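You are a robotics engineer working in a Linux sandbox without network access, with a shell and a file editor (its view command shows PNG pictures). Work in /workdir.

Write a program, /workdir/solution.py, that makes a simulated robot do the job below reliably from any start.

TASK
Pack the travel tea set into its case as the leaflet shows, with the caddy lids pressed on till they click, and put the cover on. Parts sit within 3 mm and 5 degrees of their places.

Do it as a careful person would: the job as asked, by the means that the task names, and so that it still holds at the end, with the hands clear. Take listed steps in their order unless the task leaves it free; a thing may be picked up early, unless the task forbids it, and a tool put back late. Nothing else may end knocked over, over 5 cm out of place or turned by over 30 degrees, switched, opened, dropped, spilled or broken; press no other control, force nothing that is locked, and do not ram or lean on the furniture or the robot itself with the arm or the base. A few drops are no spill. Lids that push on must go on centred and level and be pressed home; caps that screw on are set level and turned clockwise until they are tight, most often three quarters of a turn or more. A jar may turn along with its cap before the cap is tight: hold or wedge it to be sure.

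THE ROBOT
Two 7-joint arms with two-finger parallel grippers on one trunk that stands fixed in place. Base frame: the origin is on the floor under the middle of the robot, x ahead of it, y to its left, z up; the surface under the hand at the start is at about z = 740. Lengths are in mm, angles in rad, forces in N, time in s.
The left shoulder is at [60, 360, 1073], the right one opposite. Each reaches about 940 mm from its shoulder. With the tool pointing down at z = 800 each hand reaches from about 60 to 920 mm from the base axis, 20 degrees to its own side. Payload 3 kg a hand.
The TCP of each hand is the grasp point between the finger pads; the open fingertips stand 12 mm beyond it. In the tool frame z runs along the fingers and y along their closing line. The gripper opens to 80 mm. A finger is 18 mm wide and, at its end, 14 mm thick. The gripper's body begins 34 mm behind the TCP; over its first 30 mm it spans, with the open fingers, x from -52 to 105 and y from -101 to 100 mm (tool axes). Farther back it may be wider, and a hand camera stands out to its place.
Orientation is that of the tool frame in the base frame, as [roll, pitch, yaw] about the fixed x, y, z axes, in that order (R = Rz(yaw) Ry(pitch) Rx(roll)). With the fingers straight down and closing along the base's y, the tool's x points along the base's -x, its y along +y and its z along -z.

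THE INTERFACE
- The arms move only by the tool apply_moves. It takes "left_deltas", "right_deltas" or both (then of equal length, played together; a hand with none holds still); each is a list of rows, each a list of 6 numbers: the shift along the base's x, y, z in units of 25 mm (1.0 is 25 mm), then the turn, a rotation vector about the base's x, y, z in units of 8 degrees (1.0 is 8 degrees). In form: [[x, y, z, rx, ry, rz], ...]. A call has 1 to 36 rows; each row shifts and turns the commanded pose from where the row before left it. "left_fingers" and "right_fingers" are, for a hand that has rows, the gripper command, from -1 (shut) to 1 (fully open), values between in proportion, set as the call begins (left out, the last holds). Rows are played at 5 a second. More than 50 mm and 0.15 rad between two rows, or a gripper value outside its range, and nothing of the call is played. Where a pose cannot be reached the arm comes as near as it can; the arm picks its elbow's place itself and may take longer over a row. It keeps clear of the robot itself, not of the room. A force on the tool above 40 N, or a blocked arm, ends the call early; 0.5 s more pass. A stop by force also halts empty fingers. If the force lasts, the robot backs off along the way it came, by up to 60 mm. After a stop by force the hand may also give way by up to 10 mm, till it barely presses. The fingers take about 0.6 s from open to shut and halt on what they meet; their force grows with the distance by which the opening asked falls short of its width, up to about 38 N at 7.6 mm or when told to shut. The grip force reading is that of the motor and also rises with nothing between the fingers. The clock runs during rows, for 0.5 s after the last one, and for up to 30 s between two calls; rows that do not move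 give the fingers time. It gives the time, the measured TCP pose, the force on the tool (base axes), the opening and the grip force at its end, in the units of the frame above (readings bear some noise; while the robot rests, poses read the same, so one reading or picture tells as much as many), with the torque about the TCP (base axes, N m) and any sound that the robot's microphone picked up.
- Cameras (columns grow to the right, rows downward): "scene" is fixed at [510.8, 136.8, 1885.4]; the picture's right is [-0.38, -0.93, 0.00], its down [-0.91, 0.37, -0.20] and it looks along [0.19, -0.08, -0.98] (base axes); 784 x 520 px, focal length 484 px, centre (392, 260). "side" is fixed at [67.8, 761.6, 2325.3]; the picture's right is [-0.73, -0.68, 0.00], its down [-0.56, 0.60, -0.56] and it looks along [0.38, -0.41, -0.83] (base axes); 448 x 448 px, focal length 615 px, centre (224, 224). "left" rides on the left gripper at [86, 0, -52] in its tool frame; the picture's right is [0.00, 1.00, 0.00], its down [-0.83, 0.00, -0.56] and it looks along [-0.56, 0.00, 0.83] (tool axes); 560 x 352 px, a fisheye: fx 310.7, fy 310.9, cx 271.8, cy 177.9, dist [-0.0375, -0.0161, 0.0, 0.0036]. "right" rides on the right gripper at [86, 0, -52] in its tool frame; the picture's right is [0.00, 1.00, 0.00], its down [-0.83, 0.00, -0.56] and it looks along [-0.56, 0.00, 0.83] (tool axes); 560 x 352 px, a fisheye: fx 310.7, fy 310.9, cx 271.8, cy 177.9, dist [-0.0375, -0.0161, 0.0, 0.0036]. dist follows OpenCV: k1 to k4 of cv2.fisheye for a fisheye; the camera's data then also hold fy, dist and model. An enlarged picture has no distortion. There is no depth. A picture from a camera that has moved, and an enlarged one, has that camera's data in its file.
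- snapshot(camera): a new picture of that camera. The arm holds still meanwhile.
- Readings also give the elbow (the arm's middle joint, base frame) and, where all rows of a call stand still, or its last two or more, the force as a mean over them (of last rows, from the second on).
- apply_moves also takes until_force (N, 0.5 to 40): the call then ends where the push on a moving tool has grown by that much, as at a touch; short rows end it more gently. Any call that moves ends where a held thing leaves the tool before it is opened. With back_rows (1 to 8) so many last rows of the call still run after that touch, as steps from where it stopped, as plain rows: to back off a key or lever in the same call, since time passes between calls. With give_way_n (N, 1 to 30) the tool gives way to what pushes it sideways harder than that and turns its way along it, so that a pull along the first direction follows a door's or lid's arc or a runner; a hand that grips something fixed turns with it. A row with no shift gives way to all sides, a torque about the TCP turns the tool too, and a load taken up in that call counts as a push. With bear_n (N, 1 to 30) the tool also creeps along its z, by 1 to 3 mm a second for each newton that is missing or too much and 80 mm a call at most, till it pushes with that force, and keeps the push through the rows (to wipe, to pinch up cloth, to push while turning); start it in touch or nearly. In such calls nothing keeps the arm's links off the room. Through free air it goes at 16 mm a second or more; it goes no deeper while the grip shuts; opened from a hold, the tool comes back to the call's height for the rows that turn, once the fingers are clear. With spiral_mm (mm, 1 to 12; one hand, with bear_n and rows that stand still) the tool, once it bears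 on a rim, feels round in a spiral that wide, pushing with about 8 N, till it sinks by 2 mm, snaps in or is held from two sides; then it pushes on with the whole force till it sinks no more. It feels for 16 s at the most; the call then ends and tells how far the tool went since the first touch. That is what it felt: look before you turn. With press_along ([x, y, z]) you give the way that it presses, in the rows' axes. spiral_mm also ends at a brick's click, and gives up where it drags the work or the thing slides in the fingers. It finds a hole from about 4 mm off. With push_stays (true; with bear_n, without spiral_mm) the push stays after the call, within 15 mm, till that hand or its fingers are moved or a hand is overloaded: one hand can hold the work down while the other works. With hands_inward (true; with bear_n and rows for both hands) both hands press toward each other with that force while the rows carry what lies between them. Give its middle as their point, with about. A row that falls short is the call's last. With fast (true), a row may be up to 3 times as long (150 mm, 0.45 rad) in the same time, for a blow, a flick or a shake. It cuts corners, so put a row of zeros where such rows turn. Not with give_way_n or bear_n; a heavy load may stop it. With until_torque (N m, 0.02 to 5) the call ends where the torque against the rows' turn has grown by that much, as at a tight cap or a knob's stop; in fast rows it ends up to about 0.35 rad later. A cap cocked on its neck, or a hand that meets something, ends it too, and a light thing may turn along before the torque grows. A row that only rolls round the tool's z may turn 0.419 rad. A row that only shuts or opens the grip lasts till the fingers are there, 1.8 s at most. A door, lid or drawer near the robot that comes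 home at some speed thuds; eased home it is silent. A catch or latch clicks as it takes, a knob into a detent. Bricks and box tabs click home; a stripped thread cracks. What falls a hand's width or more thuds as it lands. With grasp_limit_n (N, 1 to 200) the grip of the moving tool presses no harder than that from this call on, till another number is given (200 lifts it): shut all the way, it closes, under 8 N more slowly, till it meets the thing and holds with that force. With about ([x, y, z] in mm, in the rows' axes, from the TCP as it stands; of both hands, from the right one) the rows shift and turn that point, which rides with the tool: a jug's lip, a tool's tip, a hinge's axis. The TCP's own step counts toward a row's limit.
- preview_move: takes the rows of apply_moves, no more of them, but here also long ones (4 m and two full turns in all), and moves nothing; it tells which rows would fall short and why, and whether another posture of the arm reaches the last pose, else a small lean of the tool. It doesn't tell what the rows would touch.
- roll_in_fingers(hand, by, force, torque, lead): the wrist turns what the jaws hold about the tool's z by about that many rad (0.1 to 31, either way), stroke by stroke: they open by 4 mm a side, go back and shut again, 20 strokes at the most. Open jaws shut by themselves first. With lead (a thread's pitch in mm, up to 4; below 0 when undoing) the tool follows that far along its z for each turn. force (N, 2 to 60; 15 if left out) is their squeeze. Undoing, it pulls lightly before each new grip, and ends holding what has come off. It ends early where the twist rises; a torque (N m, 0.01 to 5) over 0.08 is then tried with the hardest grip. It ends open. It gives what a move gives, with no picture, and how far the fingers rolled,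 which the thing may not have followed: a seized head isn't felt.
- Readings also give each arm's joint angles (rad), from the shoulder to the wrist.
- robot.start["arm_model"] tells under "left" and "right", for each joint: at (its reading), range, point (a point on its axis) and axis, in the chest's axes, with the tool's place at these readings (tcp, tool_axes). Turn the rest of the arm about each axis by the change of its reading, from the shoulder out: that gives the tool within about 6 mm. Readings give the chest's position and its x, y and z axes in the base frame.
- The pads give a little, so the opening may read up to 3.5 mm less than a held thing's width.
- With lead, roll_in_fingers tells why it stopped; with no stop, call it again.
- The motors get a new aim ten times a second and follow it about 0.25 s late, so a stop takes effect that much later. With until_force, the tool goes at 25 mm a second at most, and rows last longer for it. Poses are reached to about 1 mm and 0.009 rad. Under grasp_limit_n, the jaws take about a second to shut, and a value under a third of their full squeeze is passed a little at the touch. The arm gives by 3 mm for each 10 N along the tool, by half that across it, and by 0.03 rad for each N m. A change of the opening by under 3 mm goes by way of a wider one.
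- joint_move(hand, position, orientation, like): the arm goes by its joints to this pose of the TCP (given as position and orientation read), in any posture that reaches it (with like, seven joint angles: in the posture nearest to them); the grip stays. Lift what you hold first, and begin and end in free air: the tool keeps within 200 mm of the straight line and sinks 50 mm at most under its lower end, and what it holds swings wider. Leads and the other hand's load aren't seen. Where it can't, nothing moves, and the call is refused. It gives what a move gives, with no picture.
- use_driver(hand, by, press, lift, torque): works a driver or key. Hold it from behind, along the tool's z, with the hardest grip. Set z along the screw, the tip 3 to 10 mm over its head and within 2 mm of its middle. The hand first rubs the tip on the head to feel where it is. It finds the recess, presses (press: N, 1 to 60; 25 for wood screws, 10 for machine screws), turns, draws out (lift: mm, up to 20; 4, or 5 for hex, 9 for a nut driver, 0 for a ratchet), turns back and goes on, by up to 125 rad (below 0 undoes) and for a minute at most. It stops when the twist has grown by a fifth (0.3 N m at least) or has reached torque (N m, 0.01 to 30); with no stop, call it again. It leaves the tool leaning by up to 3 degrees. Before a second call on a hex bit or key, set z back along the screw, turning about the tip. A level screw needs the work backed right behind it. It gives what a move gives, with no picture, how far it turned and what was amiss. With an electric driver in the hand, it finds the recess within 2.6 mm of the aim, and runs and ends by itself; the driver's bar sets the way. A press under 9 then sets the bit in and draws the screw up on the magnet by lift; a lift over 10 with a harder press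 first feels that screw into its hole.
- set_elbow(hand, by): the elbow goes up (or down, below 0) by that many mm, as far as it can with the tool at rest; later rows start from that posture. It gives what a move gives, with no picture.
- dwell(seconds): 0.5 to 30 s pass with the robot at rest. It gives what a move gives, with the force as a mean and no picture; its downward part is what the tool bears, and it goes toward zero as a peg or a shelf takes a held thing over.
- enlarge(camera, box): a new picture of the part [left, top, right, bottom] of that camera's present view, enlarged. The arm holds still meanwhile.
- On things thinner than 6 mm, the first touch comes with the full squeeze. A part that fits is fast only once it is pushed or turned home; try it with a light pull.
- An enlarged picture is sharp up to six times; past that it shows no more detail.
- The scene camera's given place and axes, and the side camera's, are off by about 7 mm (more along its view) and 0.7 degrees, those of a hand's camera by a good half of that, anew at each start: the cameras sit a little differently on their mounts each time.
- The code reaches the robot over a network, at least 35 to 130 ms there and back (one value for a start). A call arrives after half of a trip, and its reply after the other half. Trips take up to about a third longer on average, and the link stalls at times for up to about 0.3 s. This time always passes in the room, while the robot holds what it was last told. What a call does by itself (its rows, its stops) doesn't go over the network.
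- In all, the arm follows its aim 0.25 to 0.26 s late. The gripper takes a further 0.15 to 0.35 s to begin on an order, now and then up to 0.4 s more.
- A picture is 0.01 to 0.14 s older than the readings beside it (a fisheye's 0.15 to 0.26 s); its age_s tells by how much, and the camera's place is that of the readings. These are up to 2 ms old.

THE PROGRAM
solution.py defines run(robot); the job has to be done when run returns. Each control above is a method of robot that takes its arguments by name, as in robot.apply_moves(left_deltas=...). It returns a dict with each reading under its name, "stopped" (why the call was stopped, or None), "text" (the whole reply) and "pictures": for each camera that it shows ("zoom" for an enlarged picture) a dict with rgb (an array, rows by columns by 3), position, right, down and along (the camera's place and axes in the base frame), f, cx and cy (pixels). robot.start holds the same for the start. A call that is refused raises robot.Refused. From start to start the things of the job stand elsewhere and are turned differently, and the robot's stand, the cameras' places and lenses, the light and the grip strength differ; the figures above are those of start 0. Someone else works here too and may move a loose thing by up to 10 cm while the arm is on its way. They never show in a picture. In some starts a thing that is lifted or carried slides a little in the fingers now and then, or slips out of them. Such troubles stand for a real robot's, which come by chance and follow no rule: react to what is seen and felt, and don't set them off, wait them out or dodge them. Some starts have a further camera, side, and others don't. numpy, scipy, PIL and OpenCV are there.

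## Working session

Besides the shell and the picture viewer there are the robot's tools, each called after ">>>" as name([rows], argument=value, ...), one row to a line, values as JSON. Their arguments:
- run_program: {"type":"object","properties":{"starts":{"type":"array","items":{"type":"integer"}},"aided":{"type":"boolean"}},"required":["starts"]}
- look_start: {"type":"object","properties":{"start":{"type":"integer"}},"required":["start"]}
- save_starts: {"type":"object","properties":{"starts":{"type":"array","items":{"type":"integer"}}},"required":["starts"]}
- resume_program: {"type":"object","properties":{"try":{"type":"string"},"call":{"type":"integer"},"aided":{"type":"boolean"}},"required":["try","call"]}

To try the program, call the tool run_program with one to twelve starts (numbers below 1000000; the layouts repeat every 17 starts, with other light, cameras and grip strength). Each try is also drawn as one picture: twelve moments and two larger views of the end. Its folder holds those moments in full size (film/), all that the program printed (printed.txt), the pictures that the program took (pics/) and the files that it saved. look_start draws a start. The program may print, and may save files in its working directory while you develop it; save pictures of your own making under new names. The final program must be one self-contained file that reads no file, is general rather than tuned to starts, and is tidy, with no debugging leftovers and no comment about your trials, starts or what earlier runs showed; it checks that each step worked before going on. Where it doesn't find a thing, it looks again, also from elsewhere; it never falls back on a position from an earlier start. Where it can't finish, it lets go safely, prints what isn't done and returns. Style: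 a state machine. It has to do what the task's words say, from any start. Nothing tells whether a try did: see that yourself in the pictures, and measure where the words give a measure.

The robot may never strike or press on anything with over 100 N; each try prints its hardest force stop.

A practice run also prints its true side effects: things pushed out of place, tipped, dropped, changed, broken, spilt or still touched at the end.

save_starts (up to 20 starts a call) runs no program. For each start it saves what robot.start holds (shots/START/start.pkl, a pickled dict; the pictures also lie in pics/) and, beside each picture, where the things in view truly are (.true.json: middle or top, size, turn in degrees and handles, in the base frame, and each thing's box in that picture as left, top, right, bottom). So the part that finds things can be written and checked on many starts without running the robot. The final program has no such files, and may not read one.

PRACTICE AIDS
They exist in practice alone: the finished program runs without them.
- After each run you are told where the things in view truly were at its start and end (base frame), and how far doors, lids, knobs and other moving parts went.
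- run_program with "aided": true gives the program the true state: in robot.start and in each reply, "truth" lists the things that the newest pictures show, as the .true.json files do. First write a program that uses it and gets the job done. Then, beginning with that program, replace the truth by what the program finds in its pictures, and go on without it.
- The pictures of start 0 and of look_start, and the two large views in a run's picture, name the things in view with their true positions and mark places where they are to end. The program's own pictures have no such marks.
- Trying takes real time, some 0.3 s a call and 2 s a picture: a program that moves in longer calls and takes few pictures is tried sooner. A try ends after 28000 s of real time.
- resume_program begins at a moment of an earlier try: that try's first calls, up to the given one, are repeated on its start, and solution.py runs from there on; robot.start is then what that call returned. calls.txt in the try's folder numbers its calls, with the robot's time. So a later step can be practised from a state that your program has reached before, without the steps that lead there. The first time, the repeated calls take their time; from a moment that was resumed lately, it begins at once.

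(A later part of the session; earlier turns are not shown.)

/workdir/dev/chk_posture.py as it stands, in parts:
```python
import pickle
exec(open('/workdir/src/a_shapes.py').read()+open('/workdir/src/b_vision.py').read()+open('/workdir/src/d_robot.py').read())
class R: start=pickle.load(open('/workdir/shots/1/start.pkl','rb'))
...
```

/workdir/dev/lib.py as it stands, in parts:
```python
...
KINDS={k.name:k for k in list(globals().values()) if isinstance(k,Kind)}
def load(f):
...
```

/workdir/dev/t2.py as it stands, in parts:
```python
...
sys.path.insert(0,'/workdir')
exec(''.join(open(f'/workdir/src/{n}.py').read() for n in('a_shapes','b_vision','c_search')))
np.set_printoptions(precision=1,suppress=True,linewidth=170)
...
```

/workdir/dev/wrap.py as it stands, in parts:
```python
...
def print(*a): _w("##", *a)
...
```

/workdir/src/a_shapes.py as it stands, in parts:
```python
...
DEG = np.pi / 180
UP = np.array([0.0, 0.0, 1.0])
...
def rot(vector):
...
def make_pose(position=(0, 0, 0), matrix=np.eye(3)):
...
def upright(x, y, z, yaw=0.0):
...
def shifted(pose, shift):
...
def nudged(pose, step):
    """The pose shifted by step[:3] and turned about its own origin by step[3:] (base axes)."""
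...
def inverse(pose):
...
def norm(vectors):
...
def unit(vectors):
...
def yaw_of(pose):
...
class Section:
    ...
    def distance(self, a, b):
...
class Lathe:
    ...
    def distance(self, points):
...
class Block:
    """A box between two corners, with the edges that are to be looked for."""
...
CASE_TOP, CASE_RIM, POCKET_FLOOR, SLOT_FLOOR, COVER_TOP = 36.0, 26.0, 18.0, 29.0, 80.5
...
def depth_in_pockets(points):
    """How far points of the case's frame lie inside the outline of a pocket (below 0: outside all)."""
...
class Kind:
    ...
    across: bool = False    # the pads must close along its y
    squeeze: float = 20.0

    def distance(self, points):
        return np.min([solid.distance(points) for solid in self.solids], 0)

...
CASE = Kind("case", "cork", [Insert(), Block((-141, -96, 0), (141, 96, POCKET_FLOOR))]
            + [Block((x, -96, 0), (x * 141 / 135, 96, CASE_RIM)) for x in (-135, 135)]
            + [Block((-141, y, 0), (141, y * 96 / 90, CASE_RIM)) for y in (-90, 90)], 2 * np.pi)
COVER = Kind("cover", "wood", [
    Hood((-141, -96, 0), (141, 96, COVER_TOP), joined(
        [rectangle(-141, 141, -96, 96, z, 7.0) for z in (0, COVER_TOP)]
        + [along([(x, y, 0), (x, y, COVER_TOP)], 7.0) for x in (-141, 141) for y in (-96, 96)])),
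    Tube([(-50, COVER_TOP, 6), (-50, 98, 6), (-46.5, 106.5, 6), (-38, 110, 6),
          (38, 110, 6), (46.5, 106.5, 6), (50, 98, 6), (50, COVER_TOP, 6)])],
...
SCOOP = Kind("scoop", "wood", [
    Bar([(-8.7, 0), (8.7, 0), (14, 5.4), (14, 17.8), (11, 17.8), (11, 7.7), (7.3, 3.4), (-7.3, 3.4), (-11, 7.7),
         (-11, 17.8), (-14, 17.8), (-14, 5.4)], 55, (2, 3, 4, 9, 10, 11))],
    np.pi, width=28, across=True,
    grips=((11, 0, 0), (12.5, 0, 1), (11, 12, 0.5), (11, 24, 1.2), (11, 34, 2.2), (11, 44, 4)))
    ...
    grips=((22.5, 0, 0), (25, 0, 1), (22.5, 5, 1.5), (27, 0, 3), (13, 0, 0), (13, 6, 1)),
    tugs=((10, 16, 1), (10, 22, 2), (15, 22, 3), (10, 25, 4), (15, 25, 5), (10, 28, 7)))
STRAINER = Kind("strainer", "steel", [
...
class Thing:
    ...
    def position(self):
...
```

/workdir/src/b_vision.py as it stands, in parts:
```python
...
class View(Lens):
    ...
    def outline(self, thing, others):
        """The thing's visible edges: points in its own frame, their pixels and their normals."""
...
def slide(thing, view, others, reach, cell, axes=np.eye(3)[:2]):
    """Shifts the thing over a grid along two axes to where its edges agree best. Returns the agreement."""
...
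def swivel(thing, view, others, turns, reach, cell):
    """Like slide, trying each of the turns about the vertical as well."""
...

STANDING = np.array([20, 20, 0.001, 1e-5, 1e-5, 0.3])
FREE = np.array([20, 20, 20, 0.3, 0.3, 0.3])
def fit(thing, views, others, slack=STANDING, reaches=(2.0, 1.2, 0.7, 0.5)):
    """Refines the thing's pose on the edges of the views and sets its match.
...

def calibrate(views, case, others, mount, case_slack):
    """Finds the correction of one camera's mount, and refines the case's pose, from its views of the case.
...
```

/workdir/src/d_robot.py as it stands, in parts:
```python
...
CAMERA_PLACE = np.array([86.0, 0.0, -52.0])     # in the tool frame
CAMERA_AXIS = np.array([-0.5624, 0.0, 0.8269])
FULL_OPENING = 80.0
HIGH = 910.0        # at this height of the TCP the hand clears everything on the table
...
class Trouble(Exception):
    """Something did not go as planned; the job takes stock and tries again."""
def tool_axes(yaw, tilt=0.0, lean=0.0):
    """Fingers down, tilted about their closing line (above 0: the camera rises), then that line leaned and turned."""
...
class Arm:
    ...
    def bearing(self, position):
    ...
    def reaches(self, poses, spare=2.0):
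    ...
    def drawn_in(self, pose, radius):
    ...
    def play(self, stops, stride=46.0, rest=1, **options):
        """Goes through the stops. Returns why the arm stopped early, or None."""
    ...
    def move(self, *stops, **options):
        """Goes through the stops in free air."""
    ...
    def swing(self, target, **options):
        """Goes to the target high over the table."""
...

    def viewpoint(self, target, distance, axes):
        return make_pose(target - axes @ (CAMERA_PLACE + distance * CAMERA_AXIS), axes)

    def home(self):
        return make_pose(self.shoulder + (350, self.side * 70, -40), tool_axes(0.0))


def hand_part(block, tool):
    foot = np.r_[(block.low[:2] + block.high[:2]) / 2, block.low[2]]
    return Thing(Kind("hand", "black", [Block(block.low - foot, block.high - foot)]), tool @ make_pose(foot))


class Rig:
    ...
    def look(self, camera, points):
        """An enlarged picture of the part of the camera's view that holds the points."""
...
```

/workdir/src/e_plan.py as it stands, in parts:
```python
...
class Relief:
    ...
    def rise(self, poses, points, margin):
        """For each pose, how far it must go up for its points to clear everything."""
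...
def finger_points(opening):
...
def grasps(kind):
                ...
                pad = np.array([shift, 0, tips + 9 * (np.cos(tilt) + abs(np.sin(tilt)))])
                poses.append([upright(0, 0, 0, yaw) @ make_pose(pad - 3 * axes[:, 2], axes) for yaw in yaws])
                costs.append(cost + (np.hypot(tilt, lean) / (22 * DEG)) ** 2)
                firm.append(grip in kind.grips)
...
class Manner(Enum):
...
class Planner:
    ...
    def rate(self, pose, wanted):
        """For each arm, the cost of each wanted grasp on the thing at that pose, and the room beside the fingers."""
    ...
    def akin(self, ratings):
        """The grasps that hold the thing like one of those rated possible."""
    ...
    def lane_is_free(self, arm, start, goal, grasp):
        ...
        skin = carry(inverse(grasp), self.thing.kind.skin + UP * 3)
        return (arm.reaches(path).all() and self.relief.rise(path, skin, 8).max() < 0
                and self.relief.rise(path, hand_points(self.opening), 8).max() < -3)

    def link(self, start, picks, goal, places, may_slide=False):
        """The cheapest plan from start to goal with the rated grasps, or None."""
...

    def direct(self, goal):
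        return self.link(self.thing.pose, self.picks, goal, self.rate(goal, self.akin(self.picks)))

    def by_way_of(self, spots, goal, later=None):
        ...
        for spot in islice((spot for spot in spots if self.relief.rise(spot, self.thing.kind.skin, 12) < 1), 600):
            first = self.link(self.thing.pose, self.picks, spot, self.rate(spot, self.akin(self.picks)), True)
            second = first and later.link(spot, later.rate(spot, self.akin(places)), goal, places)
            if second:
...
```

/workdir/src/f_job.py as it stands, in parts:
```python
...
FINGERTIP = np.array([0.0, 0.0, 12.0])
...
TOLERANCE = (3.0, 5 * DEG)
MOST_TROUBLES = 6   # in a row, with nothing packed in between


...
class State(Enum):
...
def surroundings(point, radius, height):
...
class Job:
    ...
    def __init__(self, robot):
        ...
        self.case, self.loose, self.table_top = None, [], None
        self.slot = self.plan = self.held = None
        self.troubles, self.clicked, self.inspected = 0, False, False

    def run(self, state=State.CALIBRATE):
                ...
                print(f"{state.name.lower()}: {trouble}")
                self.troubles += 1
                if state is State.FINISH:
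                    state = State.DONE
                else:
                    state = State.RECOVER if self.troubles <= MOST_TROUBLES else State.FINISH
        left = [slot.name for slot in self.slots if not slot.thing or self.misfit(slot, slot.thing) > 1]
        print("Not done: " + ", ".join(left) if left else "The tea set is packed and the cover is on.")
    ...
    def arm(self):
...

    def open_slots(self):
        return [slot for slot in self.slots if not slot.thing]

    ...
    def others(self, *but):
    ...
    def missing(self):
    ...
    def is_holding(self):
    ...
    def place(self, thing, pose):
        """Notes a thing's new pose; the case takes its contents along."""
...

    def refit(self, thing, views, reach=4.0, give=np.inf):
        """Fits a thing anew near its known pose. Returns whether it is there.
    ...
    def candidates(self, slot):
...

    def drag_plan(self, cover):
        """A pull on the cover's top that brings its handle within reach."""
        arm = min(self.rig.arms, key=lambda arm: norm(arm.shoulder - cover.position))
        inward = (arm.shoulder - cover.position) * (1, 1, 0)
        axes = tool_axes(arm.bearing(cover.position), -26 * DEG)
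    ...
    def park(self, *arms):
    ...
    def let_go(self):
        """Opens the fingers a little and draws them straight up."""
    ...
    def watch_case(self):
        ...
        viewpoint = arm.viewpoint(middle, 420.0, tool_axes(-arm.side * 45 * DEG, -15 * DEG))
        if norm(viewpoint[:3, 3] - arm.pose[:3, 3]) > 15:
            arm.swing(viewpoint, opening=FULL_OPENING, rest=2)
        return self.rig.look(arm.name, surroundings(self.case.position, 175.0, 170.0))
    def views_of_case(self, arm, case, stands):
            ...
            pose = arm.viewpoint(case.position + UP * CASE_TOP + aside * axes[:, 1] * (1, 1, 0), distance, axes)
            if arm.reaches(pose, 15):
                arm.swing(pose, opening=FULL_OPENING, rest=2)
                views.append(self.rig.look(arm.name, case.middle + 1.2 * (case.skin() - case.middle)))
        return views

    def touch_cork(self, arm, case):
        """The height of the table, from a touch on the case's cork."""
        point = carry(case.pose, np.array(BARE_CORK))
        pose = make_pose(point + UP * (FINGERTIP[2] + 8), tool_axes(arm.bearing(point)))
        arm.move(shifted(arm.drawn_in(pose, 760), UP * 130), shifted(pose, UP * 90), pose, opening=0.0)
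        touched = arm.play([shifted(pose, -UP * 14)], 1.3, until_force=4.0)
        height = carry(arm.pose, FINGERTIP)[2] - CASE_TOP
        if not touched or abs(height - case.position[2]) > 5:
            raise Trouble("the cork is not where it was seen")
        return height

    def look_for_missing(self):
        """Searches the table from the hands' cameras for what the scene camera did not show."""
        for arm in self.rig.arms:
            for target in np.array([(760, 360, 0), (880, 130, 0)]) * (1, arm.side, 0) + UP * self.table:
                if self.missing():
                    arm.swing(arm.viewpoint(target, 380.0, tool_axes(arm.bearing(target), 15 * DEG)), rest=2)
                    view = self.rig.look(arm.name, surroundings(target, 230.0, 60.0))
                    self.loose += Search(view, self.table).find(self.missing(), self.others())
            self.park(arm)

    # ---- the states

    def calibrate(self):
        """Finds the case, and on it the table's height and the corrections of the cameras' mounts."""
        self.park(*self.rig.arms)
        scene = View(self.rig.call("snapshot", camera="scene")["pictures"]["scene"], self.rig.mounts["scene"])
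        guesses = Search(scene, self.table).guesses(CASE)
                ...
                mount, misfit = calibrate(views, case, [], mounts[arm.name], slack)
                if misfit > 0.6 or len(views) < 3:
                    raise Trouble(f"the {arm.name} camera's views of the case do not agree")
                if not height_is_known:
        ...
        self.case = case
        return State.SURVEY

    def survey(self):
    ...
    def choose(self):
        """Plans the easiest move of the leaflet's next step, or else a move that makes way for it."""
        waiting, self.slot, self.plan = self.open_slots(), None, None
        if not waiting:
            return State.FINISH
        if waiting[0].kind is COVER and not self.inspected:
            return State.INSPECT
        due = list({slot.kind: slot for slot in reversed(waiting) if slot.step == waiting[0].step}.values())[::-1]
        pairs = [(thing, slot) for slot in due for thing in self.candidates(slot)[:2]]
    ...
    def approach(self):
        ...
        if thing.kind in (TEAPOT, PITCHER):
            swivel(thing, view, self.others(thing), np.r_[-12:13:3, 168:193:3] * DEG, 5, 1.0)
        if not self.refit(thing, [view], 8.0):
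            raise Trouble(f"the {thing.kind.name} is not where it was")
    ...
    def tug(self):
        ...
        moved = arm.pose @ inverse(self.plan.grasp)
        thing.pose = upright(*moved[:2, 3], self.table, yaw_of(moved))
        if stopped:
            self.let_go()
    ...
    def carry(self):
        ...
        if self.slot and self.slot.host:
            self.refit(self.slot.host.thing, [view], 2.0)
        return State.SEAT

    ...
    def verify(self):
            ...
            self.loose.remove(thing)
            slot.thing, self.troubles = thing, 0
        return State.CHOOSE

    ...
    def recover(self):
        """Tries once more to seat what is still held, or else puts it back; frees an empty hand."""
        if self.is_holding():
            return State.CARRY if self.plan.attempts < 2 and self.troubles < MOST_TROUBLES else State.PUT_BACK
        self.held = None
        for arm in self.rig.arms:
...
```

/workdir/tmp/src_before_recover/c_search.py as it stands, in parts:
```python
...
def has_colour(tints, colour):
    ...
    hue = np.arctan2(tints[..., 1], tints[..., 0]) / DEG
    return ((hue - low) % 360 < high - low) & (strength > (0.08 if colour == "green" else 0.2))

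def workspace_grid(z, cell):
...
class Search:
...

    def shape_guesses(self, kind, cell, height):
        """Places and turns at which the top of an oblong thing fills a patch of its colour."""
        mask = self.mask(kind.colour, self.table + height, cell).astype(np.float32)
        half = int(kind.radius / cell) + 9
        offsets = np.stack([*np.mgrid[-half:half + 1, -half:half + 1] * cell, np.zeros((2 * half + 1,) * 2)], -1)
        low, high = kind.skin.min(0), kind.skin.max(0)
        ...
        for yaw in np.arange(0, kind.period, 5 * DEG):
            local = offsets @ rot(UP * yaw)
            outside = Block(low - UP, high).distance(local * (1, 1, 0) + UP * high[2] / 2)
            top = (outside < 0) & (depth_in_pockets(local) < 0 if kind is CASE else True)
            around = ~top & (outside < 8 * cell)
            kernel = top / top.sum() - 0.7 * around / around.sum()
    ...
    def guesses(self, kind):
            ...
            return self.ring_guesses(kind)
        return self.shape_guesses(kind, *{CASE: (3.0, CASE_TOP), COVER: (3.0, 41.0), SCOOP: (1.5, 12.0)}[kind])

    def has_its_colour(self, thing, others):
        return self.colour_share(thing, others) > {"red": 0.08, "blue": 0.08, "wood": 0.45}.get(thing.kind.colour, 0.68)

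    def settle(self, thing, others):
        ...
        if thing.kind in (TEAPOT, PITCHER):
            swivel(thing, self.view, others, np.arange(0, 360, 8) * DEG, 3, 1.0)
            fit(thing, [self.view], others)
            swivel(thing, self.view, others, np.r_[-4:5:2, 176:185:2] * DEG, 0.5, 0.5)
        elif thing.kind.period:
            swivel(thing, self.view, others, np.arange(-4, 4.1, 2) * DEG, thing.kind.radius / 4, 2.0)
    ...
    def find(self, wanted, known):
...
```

View /workdir/tmp/a.png

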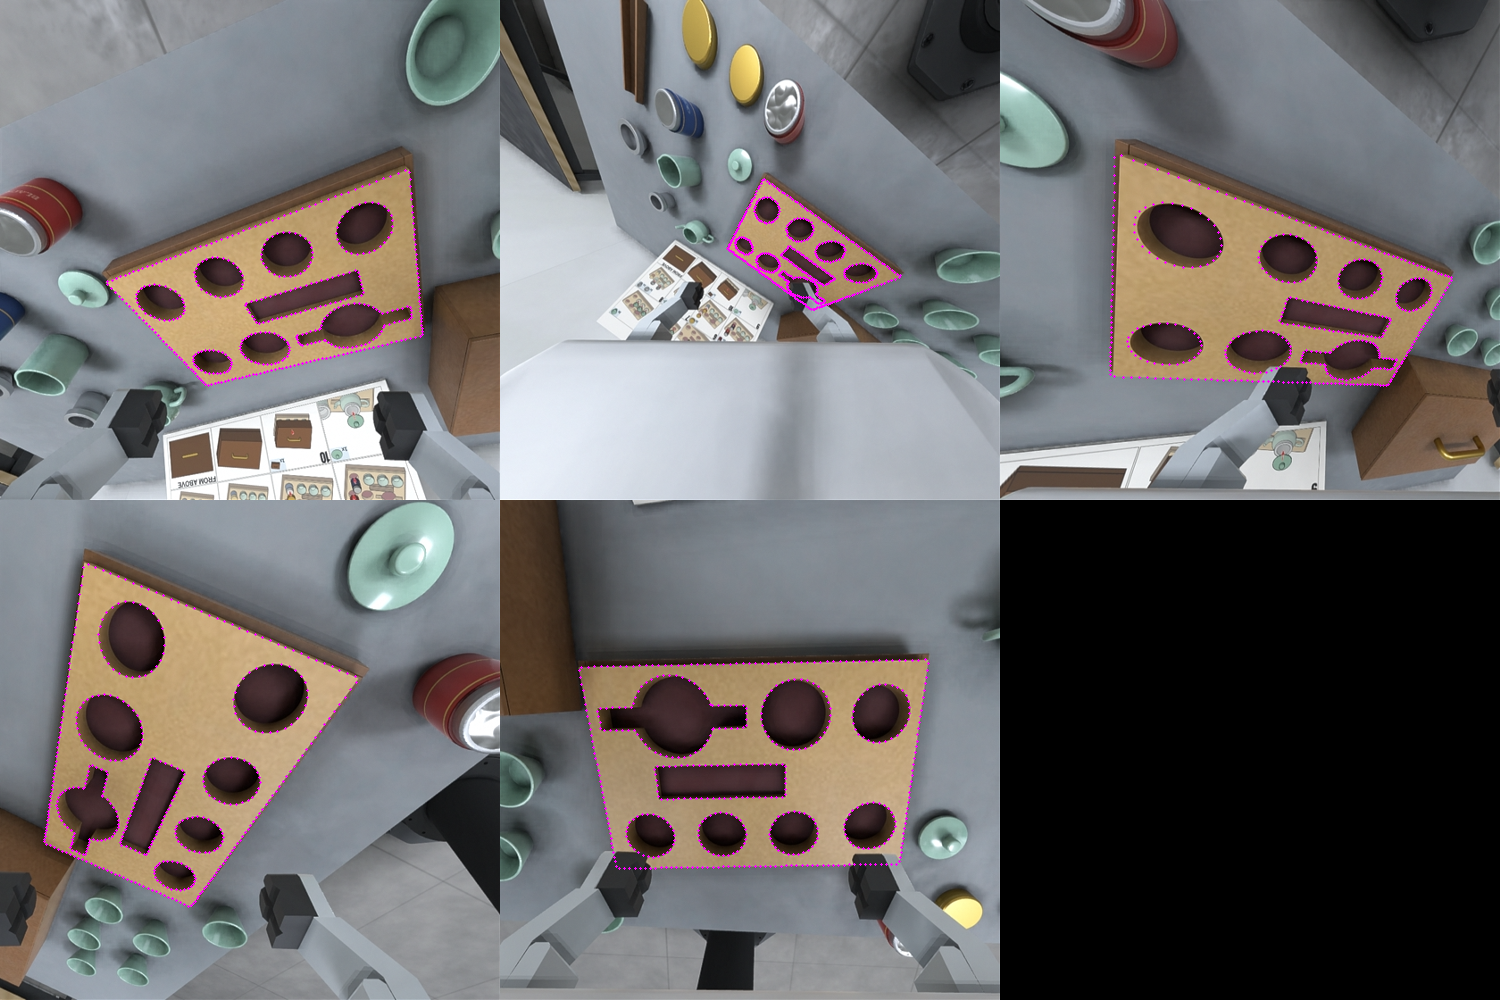

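```bash
cd /workdir && cat > tmp/ed.py <<'E'
def sub(f,*pairs):
    p=f'/workdir/src/{f}.py'; s=open(p).read()
    for a,b in zip(pairs[::2],pairs[1::2]):
        assert s.count(a)==1,(f,s.count(a),a)
        s=s.replace(a,b)
    open(p,'w').write(s)
E
cat > tmp/e1.py <<'E'
from ed import sub
sub('a_shapes',
'''    squeeze: float = 20.0
''','''    squeeze: float = 20.0
    hold: tuple = (0, 0, 0, 0)      # x, y, z and turn of the frame in which the grips are given
''',
'''for y in (-90, 90)], 2 * np.pi)''','''for y in (-90, 90)], 2 * np.pi,
            width=24, tugs=((24, 0, 0), (28, 0, 2)), across=True, squeeze=30.0, hold=(1, -56, 0, np.pi / 2))''',
'''    tugs=((10, 16, 1), (10, 22, 2), (15, 22, 3), (10, 25, 4), (15, 25, 5), (10, 28, 7)))''',
'''    tugs=((44, 0, 1), (44, 4, 2), (44, 8, 3), (10, 16, 3), (10, 22, 6)))''')
sub('b_vision',
'''STANDING = ''','''def orient(thing, view, others, reach):
    """Finds a round thing, and the way that its spout or lip points."""
    if slide(thing, view, others, reach, 1.0) > 0.25:
        swivel(thing, view, others, np.arange(0, 360, 4) * DEG, 1.5, 0.75)


STANDING = ''')
sub('c_search',
'''(strength > (0.08 if colour == "green" else 0.2))''','''(strength > {"green": 0.08, "blue": 0.12}.get(colour, 0.2))''',
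'''    def shape_guesses(self, kind, cell, height):
        """Places and turns at which the top of an oblong thing fills a patch of its colour."""
        mask = self.mask(kind.colour, self.table + height, cell).astype(np.float32)
''','''    def shape_guesses(self, kind, cell, height, depth):
        """Places and turns at which an oblong thing, from depth below the height to as far above, fills its colour."""
        mask = self.mask(kind.colour, self.table + height, cell).astype(np.float32)
        if not mask.any():
            return []
        sight = workspace_grid(self.table + height, cell)[mask > 0].mean(0) - self.view.eye
        parallax = np.outer([-depth, 0, depth], sight / sight[2] - UP)[:, None, None]
''',
'''        half = int(kind.radius / cell) + 9
''','''        half = int((kind.radius + depth) / cell) + 9
''',
'''            local = offsets @ rot(UP * yaw)
            outside = Block(low - UP, high).distance(local * (1, 1, 0) + UP * high[2] / 2)
            top = (outside < 0) & (depth_in_pockets(local) < 0 if kind is CASE else True)
''','''            local = (offsets + parallax) @ rot(UP * yaw)
            outside = Block(low - UP, high).distance(local + UP * high[2] / 2).min(0)
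            top = (outside < 0) & (depth_in_pockets(local[1]) < 0 if kind is CASE else True)
''',
'''{CASE: (3.0, CASE_TOP), COVER: (3.0, 41.0), SCOOP: (1.5, 12.0)}[kind])''','''{CASE: (3.0, CASE_TOP, 0), COVER: (3.0, 40, 40), SCOOP: (1.5, 12, 0)}[kind])''',
'''{"red": 0.08, "blue": 0.08, "wood": 0.45}''','''{"red": 0.12, "blue": 0.12, "wood": 0.45}''',
'''            swivel(thing, self.view, others, np.arange(0, 360, 8) * DEG, 3, 1.0)
            fit(thing, [self.view], others)
            swivel(thing, self.view, others, np.r_[-4:5:2, 176:185:2] * DEG, 0.5, 0.5)
''','''            orient(thing, self.view, others, 3)
''')
sub('d_robot',
'''    def viewpoint(self, target, distance, axes):
        return make_pose(target - axes @ (CAMERA_PLACE + distance * CAMERA_AXIS), axes)
''','''    def viewpoint(self, target, distance, axes):
        """The tool pose from which the camera looks at the target; far out, it looks more aslant than asked."""
        across = unit(np.cross(target - self.shoulder, UP))
        for slant in np.arange(0, 50, 4) * DEG:
            turned = rot(across * slant) @ axes
            level, sight = target - turned @ CAMERA_PLACE, turned @ CAMERA_AXIS
            pose = make_pose(level - max(distance, (level[2] - HIGH) / min(sight[2], -0.3)) * sight, turned)
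            if self.reaches(pose, 15):
                return pose
        return None
''')
sub('e_plan',
'''                poses.append([upright(0, 0, 0, yaw) @ make_pose(pad - 3 * axes[:, 2], axes) for yaw in yaws])
''','''                tool = make_pose(pad - 3 * axes[:, 2], axes)
                poses.append([upright(*kind.hold) @ upright(0, 0, 0, yaw) @ tool for yaw in yaws])
''',
'''        return (arm.reaches(path).all() and self.relief.rise(path, skin, 8).max() < 0
''','''        margin = next((margin for margin in (8, 5, 2) if self.relief.rise(path[0], skin, margin) < 0), 0)
        return (arm.reaches(path).all() and self.relief.rise(path, skin, margin).max() < 0
''',
'''    def direct(self, goal):
        return self.link(self.thing.pose, self.picks, goal, self.rate(goal, self.akin(self.picks)))
''','''    def direct(self, goal, may_slide=False):
        return self.link(self.thing.pose, self.picks, goal, self.rate(goal, self.akin(self.picks)), may_slide)
''',
'''            first = self.link(self.thing.pose, self.picks, spot, self.rate(spot, self.akin(self.picks)), True)
''','''            first = self.direct(spot, True)
''')
sub('f_job',
'''MOST_TROUBLES = 6   # in a row, with nothing packed in between
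''','''EASY_REACH = 855.0  # from a shoulder, along the table
PATIENCE = 14       # so many plans and troubles in a row, with nothing packed in between, end the job
''',
'''        self.troubles, self.clicked, self.inspected = 0, False, False
''','''        self.patience, self.clicked, self.inspected = PATIENCE, False, False
''',
'''                self.troubles += 1
                if state is State.FINISH:
                    state = State.DONE
                else:
                    state = State.RECOVER if self.troubles <= MOST_TROUBLES else State.FINISH
''','''                self.patience -= 1
                if state is State.FINISH:
                    state = State.DONE
                else:
                    state = State.RECOVER if self.patience > 0 else State.FINISH
''',
'''    def drag_plan(self, cover):
''','''    def case_plan(self):
        """A tug on the case, if it stands so far out that a place in it is hard to reach."""
        slots = self.open_slots()
        places = np.array([slot.place for slot in slots])
        shoulders = np.array([self.nearest_arm(self.candidates(slot)[0]).shoulder for slot in slots])

        def stretch(pose):
            return norm((carry(pose, places) - shoulders)[:, :2]).max()

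        if stretch(self.case.pose) < EASY_REACH + 12 or any(slot.thing for slot in self.slots[1:4]):
            return None
        planner = self.planner(self.case, self.loose)
        steps = [np.array([x, y, 0, 0, 0, turn * DEG]) for x in range(-130, 1, 10) for y in range(-60, 61, 10)
                 for turn in (0, -6, 6, -12, 12)]
        goals = (nudged(self.case.pose, step) for step in sorted(steps, key=lambda s: norm(s[:2]) + 50 * abs(s[5])))
        plans = (planner.direct(goal, True) for goal in goals if stretch(goal) < EASY_REACH)
        return next(filter(None, plans), None)

    def drag_plan(self, cover):
''',
'''        arm = min(self.rig.arms, key=lambda arm: norm(arm.shoulder - cover.position))
''','''        arm = self.nearest_arm(cover)
''',
'''    def open_slots(self):
''','''    def nearest_arm(self, thing):
        return min(self.rig.arms, key=lambda arm: norm(arm.shoulder - thing.position))

    def open_slots(self):
''',
'''        if norm(viewpoint[:3, 3] - arm.pose[:3, 3]) > 15:
''','''        if viewpoint is not None and norm(viewpoint[:3, 3] - arm.pose[:3, 3]) > 15:
''',
'''            if arm.reaches(pose, 15):
                arm.swing(pose, opening=FULL_OPENING, rest=2)
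''','''            if pose is not None:
                arm.swing(pose, opening=FULL_OPENING, rest=2)
''',
'''        pose = make_pose(point + UP * (FINGERTIP[2] + 8), tool_axes(arm.bearing(point)))
''','''        poses = [make_pose(point + UP * (FINGERTIP[2] + 8), tool_axes(arm.bearing(point)))]
''',
'''        arm.move(shifted(arm.drawn_in(pose, 760), UP * 130), shifted(pose, UP * 90), pose, opening=0.0)
''','''        XXX
''')
E
cd tmp && python e1.py && cd .. && grep -n "BARE_CORK" src/f_job.py
```

```text
7:BARE_CORK = (-110.0, 5.0, CASE_TOP)
319:        point = carry(case.pose, np.array(BARE_CORK))
```

```bash
cd /workdir && cat > tmp/e2.py <<'E'
from ed import sub
s=open('/workdir/src/f_job.py').read()
a=s.index('    def touch_cork'); b=s.index('    # ---- the states')
s=s[:a]+'''    def touch_cork(self, arm, case):
        """The height of the table, from a touch on the nearest corner of the case's cork."""
        corners = carry(case.pose, np.array([(x, y, CASE_TOP) for x in (-122, 122) for y in (-78, 78)]))
        point = corners[norm(corners - arm.shoulder).argmin()]
        for tilt in np.arange(0, -25, -6) * DEG:
            pose = make_pose(point + UP * (FINGERTIP[2] + 10), tool_axes(arm.bearing(point), tilt))
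            if arm.reaches(pose, 8):
                break
        arm.move(shifted(arm.drawn_in(pose, 760), UP * 130), shifted(pose, UP * 90), pose, opening=0.0)
        touched = arm.play([shifted(pose, -UP * 16)], 1.3, until_force=4.0)
        height = carry(arm.pose, finger_points(0.0))[:, 2].min() - CASE_TOP
        if not touched or abs(height - case.position[2]) > 5:
            raise Trouble("the cork is not where it was seen")
        return height

    def look_for_missing(self):
        """Searches the table from the hands' cameras for what the scene camera did not show."""
        for arm in self.rig.arms:
            for target in np.array([(720, 380, 0), (900, 340, 0), (850, 60, 0)]) * (1, arm.side, 0) + UP * self.table:
                viewpoint = arm.viewpoint(target, 380.0, tool_axes(arm.bearing(target), 15 * DEG))
                if self.missing() and viewpoint is not None:
                    arm.swing(viewpoint, rest=2)
                    view = self.rig.look(arm.name, surroundings(target, 230.0, 60.0))
                    self.loose += Search(view, self.table).find(self.missing(), self.others())
            self.park(arm)

'''+s[b:]
open('/workdir/src/f_job.py','w').write(s)
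sub('f_job',
'BARE_CORK = (-110.0, 5.0, CASE_TOP)\n','',
'''                if misfit > 0.6 or len(views) < 3:
''','''                if misfit > 1.0 or len(views) < 3:
''',
'''        waiting, self.slot, self.plan = self.open_slots(), None, None
        if not waiting:
            return State.FINISH
''','''        waiting, self.slot, self.plan = self.open_slots(), None, None
        self.patience -= 1
        if not waiting or self.patience < 0:
            return State.FINISH
''',
'''        due = list({''','''        self.plan = self.case_plan()
        if self.plan:
            return State.APPROACH
        due = list({''',
'''            swivel(thing, view, self.others(thing), np.r_[-12:13:3, 168:193:3] * DEG, 5, 1.0)
''','''            orient(thing, view, self.others(thing), 8)
''',
'''        thing.pose = upright(*moved[:2, 3], self.table, yaw_of(moved))
''','''        self.place(thing, upright(*moved[:2, 3], self.table, yaw_of(moved)))
''',
'''        self.troubles += 1
        return State.SURVEY
''','''        return State.SURVEY
''',
'''            slot.thing, self.troubles = thing, 0
''','''            slot.thing, self.patience = thing, PATIENCE
''',
'''        if self.is_holding():
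            return State.CARRY if self.plan.attempts < 2 and self.troubles < MOST_TROUBLES else State.PUT_BACK
''','''        if self.is_holding() and self.plan.manner is Manner.LIFT:
            return State.CARRY if self.plan.attempts < 2 and self.patience > 1 else State.PUT_BACK
        if self.held:
            self.let_go()
''',
'''        self.held = None
        for arm in self.rig.arms:
''','''        for arm in self.rig.arms:
''',
'''    def refit(self, thing, views, reach=4.0, give=np.inf):''','''    def refit(self, thing, views, reach=4.0, give=np.inf):''',
'''            self.refit(self.slot.host.thing, [view], 2.0)
''','''            host, axes = self.slot.host.thing, self.slot.host.thing.pose[:3, :3]
            self.refit(host, [view], 2.0)
            host.pose = make_pose(host.position, axes)
''')
E
cd tmp && python e2.py && cd .. && python dev/sv.py 017_start{18,19,20,21,22,23,25,26,27,28}; cat dev/drv4.py dev/drvR.py dev/t4.py dev/t5.py
```

```text
017_start18 missing [] ['scoop e3.9 a-0 m0.65'] 12s
017_start19 missing [] [] 12s
017_start20 missing [] [] 12s
017_start21 missing [] ['strainer e3.0 a0 m0.80', 'cup e3.1 a0 m0.78'] 11s
017_start22 missing [] [] 11s
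017_start23 missing [] [] 13s
017_start25 missing [] [] 14s
017_start26 missing [] [] 13s
017_start27 missing [] ['teapot e0.3 a-180 m0.86'] 14s
017_start28 missing [] [] 14s
# cover first, on the empty case
def run(robot):
    try:
        job = Job(robot); job.slots[-1].step = 1; job.slots.insert(0, job.slots.pop())
        _ch = Job.choose
        Job.choose = lambda self: State.FINISH if self.slots[0].thing else _ch(self)
        job.run()
    except Exception:
        _w(_tb.format_exc()); _bi.print(_tb.format_exc()[-700:])
# resume driver: /workdir/tmp/resume.json = {"run":..., "state": pkl name, "next": state, "start": optional pkl}
import json as _json
def run(robot):
    try:
        cfg = _json.load(open("/workdir/tmp/resume.json")); d = f"/workdir/runs/{cfg['run']}/"
        now, first = robot.start, _pickle.load(open(cfg.get("start") or d + "start.pkl", "rb")); _pickle.dump(first, open("start.pkl", "wb"))
        class R:
            start, Refused = first, robot.Refused
            def __getattr__(self, n): return getattr(robot, n)
        job = Job(R()); job.rig.readings.update(now); job.rig.call("dwell", seconds=0.5); _D["n"] += cfg.get("call", 0)
        s = _pickle.load(open(d + cfg["state"], "rb")); K = {k.name: k for k in list(globals().values()) if isinstance(k, Kind)}
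        job.table, job.table_top = s["table"], s["top"]; job.rig.mounts.update(s["mounts"]); job.case = Thing(CASE, s["case"])
        job.loose = [Thing(K[n], p) for n, p in s["loose"]]
        for sl, p in zip(job.slots, s["packed"]): sl.thing = None if p is None else Thing(sl.kind, p)
        exec(cfg.get("code", ""), globals(), dict(job=job))
        job.run(State[cfg["next"]])
    except Exception:
        _w(_tb.format_exc()); _bi.print(_tb.format_exc()[-700:])
# teapot picks and places per layout
exec(open('/workdir/dev/t2.py').read().split("if __name__")[0])
exec(''.join(open(f'/workdir/src/{n}.py').read() for n in('d_robot','e_plan','f_job')))
def setup(s):
    class R: start=pickle.load(open(f'/workdir/shots/{s}/start.pkl','rb')); Refused=ValueError
    job=Job(R); T=[Thing(NAMES[x['name']],upright(*x['centre'][:2],740,x['yaw']*DEG)) for x in truth(s)]
    job.case=[t for t in T if t.kind is CASE][0]; T+= [Thing(CADDY_LID,upright(640,y,740)) for y in(-290,-375)]; job.loose=[t for t in T if t is not job.case]
    job.table_top=cv2.convexHull(np.float32([t.position[:2] for t in T]))
    return job
def pack(job,upto):
    for sl in job.slots:
        if sl.name==upto: return sl
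        t=next(t for t in job.loose if t.kind is sl.kind); t.pose=job.goal(sl); sl.thing=t; job.loose.remove(t)
def desc(g):
    y,l,ti=Rotation.from_matrix(g[:3,:3]@TOOL_DOWN).as_euler('ZXY')/DEG
    return f"y{y:.0f} t{ti:.0f} l{l:.0f} p{g[:3,3]}"
if __name__=='__main__':
  for s in map(int,sys.argv[1:]):
    job=setup(s); sl=pack(job,'teapot'); t=next(t for t in job.loose if t.kind is TEAPOT)
    P=Planner(job.rig.arms,t,job.others(t),740.); out=f"{s} d{norm((t.position-job.rig.arms[1].shoulder)[:2]):.0f} yaw{yaw_of(t.pose)/DEG:.0f} "
    c=P.picks[job.rig.arms[1]][0]+P.styles[:,None]
    i=np.unravel_index(c.argmin(),c.shape); out+=f"pick n{np.isfinite(c).sum()} c{c[i]:.1f} {desc(P.grasps[i])} |"
    for arm in job.rig.arms:
        ends=job.goal(sl)@P.grasps; own=P.own.rise(t.pose @ P.grasps, finger_points(P.opening + 4), 3) < -0.3
        c=P._rate(arm,ends,own)[0]+P.styles[:,None]; i=np.unravel_index(c.argmin(),c.shape); out+=f" {arm.name[0]} c{c[i]:.1f} {desc(P.grasps[i])}"
    p=P.plan(job.goal(sl)); print(out,'direct',p and round(p.cost,1))
# whole teapot story per layout
exec(open('/workdir/dev/t4.py').read().split("def desc")[0])
def desc(p):
    if not p: return 'NONE'
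    y,l,ti=Rotation.from_matrix(p.grasp[:3,:3]@TOOL_DOWN).as_euler('ZXY')/DEG
    return f"{p.thing.kind.name} {p.arm.name[0]} c{p.cost:.1f} {'' if p.lifted else 'TUG'} t{ti+l:.0f}"
for s in map(int,sys.argv[1:]):
    job=setup(s); pack(job,'blue caddy'); out=[]; t0=time.time()
    for n in range(16):
        try:
            if job.choose() is State.FINISH: break
        except Trouble as e: out.append(str(e)); break
        p=job.plan; t=p.thing
        if not job.slot: out.append(f"[{len(job.packed())}] "+desc(p)+f" by{(p.goal[:2,3]-t.position[:2]).round()} {wrap(yaw_of(p.goal)-yaw_of(t.pose))/DEG:.0f}")
        else:
            if p.cost>8 or t.kind is TEAPOT: out.append(desc(p))
            job.slot.thing=t; job.loose.remove(t)
        t.pose=p.goal
    print(s,f'{time.time()-t0:.0f}s','; '.join(out),flush=True)
```

```bash
cd /workdir && cat > tmp/e3.py <<'E'
from ed import sub
s=open('/workdir/src/b_vision.py').read()
a=s.index('def orient'); b=s.index('STANDING = ')
s=s[:a]+s[b:]
s=s.replace('''def calibrate(views''','''def orient(thing, view, others, reach):
    """Finds a round thing, and the way that its spout or lip points."""
    if slide(thing, view, others, reach, 1.0) > 0.25:
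        swivel(thing, view, others, np.arange(0, 360, 4) * DEG, 1.5, 0.75)
        reversed_thing = Thing(thing.kind, thing.pose)
        swivel(reversed_thing, view, others, np.arange(168, 193, 2) * DEG, 1.5, 0.75)
        if fit(reversed_thing, [view], others) > fit(thing, [view], others):
            thing.pose = reversed_thing.pose


def calibrate(views''')
open('/workdir/src/b_vision.py','w').write(s)
E
cd tmp && python e3.py && cd .. && sed -i "s/'' if p.lifted else 'TUG'/'' if p.manner is Manner.LIFT else p.manner.name+str(p.grasp[:3,3].round())/; s/pack(job,'blue caddy'); out/pack(job,'blue caddy'); job.inspected=True; out/" dev/t5.py
(python dev/sv.py 017_start{18,19,20,21,22,23,25,26,27,28}; cat > tmp/x.py <<'E'
exec(open('/workdir/dev/lib.py').read())
for f in sorted(glob.glob('runs/01[347]_*/*approach_teapot.pkl')+glob.glob('runs/01[347]_*/*approach_pitcher.pkl')):
    d,(v,),others=load(f)
    if not d['ok']: continue
    t=Thing(KINDS[d['kind']],d['after']); t0=time.time(); orient(t,v,others,8); m=fit(t,[v],others); u=Thing(t.kind,t.pose); swivel(u,v,others,np.arange(168,193,2)*DEG,1.5,.75)
    print(f[5:16],d['kind'],round(yaw_of(d['after'])/DEG,1),round(yaw_of(t.pose)/DEG,1),round(m,2),round(fit(u,[v],others),2),end=' | ')
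E
python tmp/x.py) > tmp/o1.txt 2>&1 & python dev/t5.py 2 5 11 0 3 9; wait; cat tmp/o1.txt
```

```text
2 52s [12] teapot r c10.5 TUG[-0. -2. 59.] t38 by[-79. -76.] -50; teapot r c2.8  t-20
5 46s [12] teapot r c12.0 TUG[-2. -6. 59.] t38 by[-65. -29.] -50; teapot r c2.6  t-14
11 46s [12] teapot r c12.3 TUG[ 0. -2. 59.] t38 by[-38. -60.] -25; teapot r c3.3  t-20
0 60s [12] teapot r c12.6 TUG[-1. -1. 59.] t38 by[-86. -32.] -50; teapot r c4.9  t-20
3 53s [12] teapot r c12.0 TUG[-4. -5. 59.] t38 by[-70. -45.] -50; teapot r c2.5  t-20
9 28s teapot r c9.9  t26
017_start18 missing [] ['scoop e3.9 a-0 m0.65'] 17s
017_start19 missing [] [] 15s
017_start20 missing [] [] 14s
017_start21 missing [] ['strainer e3.0 a0 m0.80', 'cup e3.1 a0 m0.78'] 14s
017_start22 missing [] [] 13s
017_start23 missing [] [] 15s
017_start25 missing [] [] 15s
017_start26 missing [] [] 15s
017_start27 missing [] [] 15s
017_start28 missing [] [] 14s
013_start0/ pitcher -97.2 -97.2 0.84 0.74 | 013_start0/ teapot -46.8 -46.8 0.88 0.69 | 013_start0/ teapot -95.7 -158.9 0.76 0.67 | 017_start19 pitcher -95.8 -95.8 0.78 0.65 | 017_start19 teapot 95.5 -76.7 0.85 0.82 | 017_start19 teapot 95.6 -76.8 0.88 0.79 | 017_start19 teapot 95.5 -76.8 0.87 0.8 | 017_start19 teapot -82.0 174.6 0.79 0.66 | 017_start19 teapot 95.4 -76.8 0.85 0.78 | 017_start19 teapot 95.4 -76.8 0.85 0.8 | 017_start19 teapot 95.4 -76.8 0.87 0.79 | 017_start20 pitcher -106.1 -106.1 0.68 0.58 | 017_start20 teapot -55.0 -54.9 0.91 0.77 | 017_start20 teapot -104.4 -144.8 0.84 0.71 | 017_start21 pitcher -95.5 108.9 0.53 0.53 | 017_start21 teapot -71.8 -167.5 0.81 0.67 | 017_start21 teapot -71.5 -142.0 0.82 0.73 | 017_start22 pitcher -112.7 -112.7 0.93 0.87 | 017_start22 teapot -72.2 -72.1 0.91 0.74 | 017_start23 pitcher -95.1 -93.4 0.89 0.83 | 017_start23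 teapot -94.5 -94.9 0.82 0.68 | 017_start26 pitcher -103.2 -103.3 0.83 0.8 | 017_start26 teapot -101.6 -101.5 0.74 0.64 | 017_start27 pitcher -60.3 -60.2 0.82 0.74 | 017_start27 teapot -69.1 -69.3 0.89 0.76 | 017_start27 teapot -94.2 -150.1 0.86 0.75 | 017_start28 pitcher -115.0 -115.1 0.9 0.83 | 017_start28 teapot -103.2 -103.1 0.83 0.78 | 017_start28 teapot -110.6 -111.0 0.81 0.73 | 
```

```bash
cd /workdir && cat > tmp/e4.py <<'E'
from ed import sub
sub('a_shapes','''    def distance(self, points):
        return self.kind.distance(carry(inverse(self.pose), points))
''','''    @property
    def evidence(self):
        """The edges that were found, less a price for those that were missed."""
        return self.edges_seen * (self.match - 0.35)

    def distance(self, points):
        return self.kind.distance(carry(inverse(self.pose), points))
''')
sub('b_vision','''    points, pixels, normals = view.outline(thing, others)
    if len(points) < 12:
        return 0.0
    world''','''    points, pixels, normals = view.outline(thing, others)
    thing.match, thing.edges_seen = 0.0, len(points)
    if len(points) < 12:
        return 0.0
    world''',
'''    thing.pose = shifted(thing.pose, shifts[agreement.argmax()] @ axes)
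    return agreement.max()
''','''    thing.pose, thing.match = shifted(thing.pose, shifts[agreement.argmax()] @ axes), agreement.max()
    return thing.match
''',
'''    agreements = [slide(trial, view, others, reach, cell) for trial in trials]
    thing.pose = trials[int(np.argmax(agreements))].pose
    return max(agreements)
''','''    for trial in trials:
        slide(trial, view, others, reach, cell)
    most = max(trial.match for trial in trials)
    thing.pose = max(trials, key=lambda trial: trial.edges_seen * (trial.match - 0.4 * most)).pose
''',
'''        if fit(reversed_thing, [view], others) > fit(thing, [view], others):
            thing.pose = reversed_thing.pose
''','''        for trial in (thing, reversed_thing):
            fit(trial, [view], others)
        thing.pose = max(thing, reversed_thing, key=lambda trial: trial.evidence).pose
''')
sub('c_search','''        """Fits a guess. Returns the evidence for it: the edges found, less a price for those missed."""''','''        """Fits a guess. Returns the evidence for it."""''',
'''        return thing.edges_seen * (thing.match - 0.4) * self.has_its_colour(thing, others)''','''        return thing.evidence * (thing.match > 0.42 and self.has_its_colour(thing, others))''')
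E
cd tmp && python e4.py && cd .. && (python dev/sv.py 017_start{18,19,20,21,22,23,25,26,27,28} > tmp/o1.txt & python tmp/x.py; wait; cat tmp/o1.txt); python dev/fv.py tmp/a.png 4 400 $(for s in 19 20 21 22 23 26 27 28; do ls runs/017_start$s/*approach_pitcher.pkl | head -1; done)
```

```text
013_start0/ pitcher -97.2 -97.2 0.84 0.75 | 013_start0/ teapot -46.8 -46.8 0.88 0.69 | 013_start0/ teapot -95.7 -96.0 0.75 0.65 | 017_start19 pitcher -95.8 -95.8 0.78 0.65 | 017_start19 teapot 95.5 -76.7 0.85 0.82 | 017_start19 teapot 95.6 -76.8 0.88 0.79 | 017_start19 teapot 95.5 -76.8 0.87 0.8 | 017_start19 teapot -82.0 -76.7 0.8 0.67 | 017_start19 teapot 95.4 -76.8 0.85 0.78 | 017_start19 teapot 95.4 -76.8 0.85 0.8 | 017_start19 teapot 95.4 -76.8 0.87 0.79 | 017_start20 pitcher -106.1 -106.1 0.68 0.58 | 017_start20 teapot -55.0 -54.9 0.91 0.77 | 017_start20 teapot -104.4 -104.7 0.86 0.69 | 017_start21 pitcher -95.5 108.9 0.53 0.53 | 017_start21 teapot -71.8 -72.4 0.82 0.62 | 017_start21 teapot -71.5 -72.0 0.87 0.69 | 017_start22 pitcher -112.7 -112.7 0.93 0.87 | 017_start22 teapot -72.2 -72.1 0.91 0.74 | 017_start23 pitcher -95.1 -93.4 0.89 0.82 | 017_start23 teapot -94.5 -94.9 0.82 0.68 | 017_start26 pitcher -103.2 -103.3 0.83 0.8 | 017_start26 teapot -101.6 -101.5 0.74 0.64 | 017_start27 pitcher -60.3 -60.2 0.82 0.74 | 017_start27 teapot -69.1 -69.3 0.89 0.76 | 017_start27 teapot -94.2 -94.5 0.95 0.73 | 017_start28 pitcher -115.0 -115.1 0.9 0.83 | 017_start28 teapot -103.2 -103.1 0.83 0.78 | 017_start28 teapot -110.6 -111.0 0.81 0.73 | 017_start18 missing [] ['scoop e3.9 a-0 m0.65'] 15s
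017_start19 missing [] [] 13s
017_start20 missing [] [] 12s
017_start21 missing [] ['strainer e3.0 a0 m0.80', 'cup e3.1 a0 m0.78'] 12s
017_start22 missing [] [] 11s
017_start23 missing [] [] 14s
017_start25 missing [] [] 13s
017_start26 missing [] [] 14s
017_start27 missing [] [] 14s
017_start28 missing [] [] 13s
```

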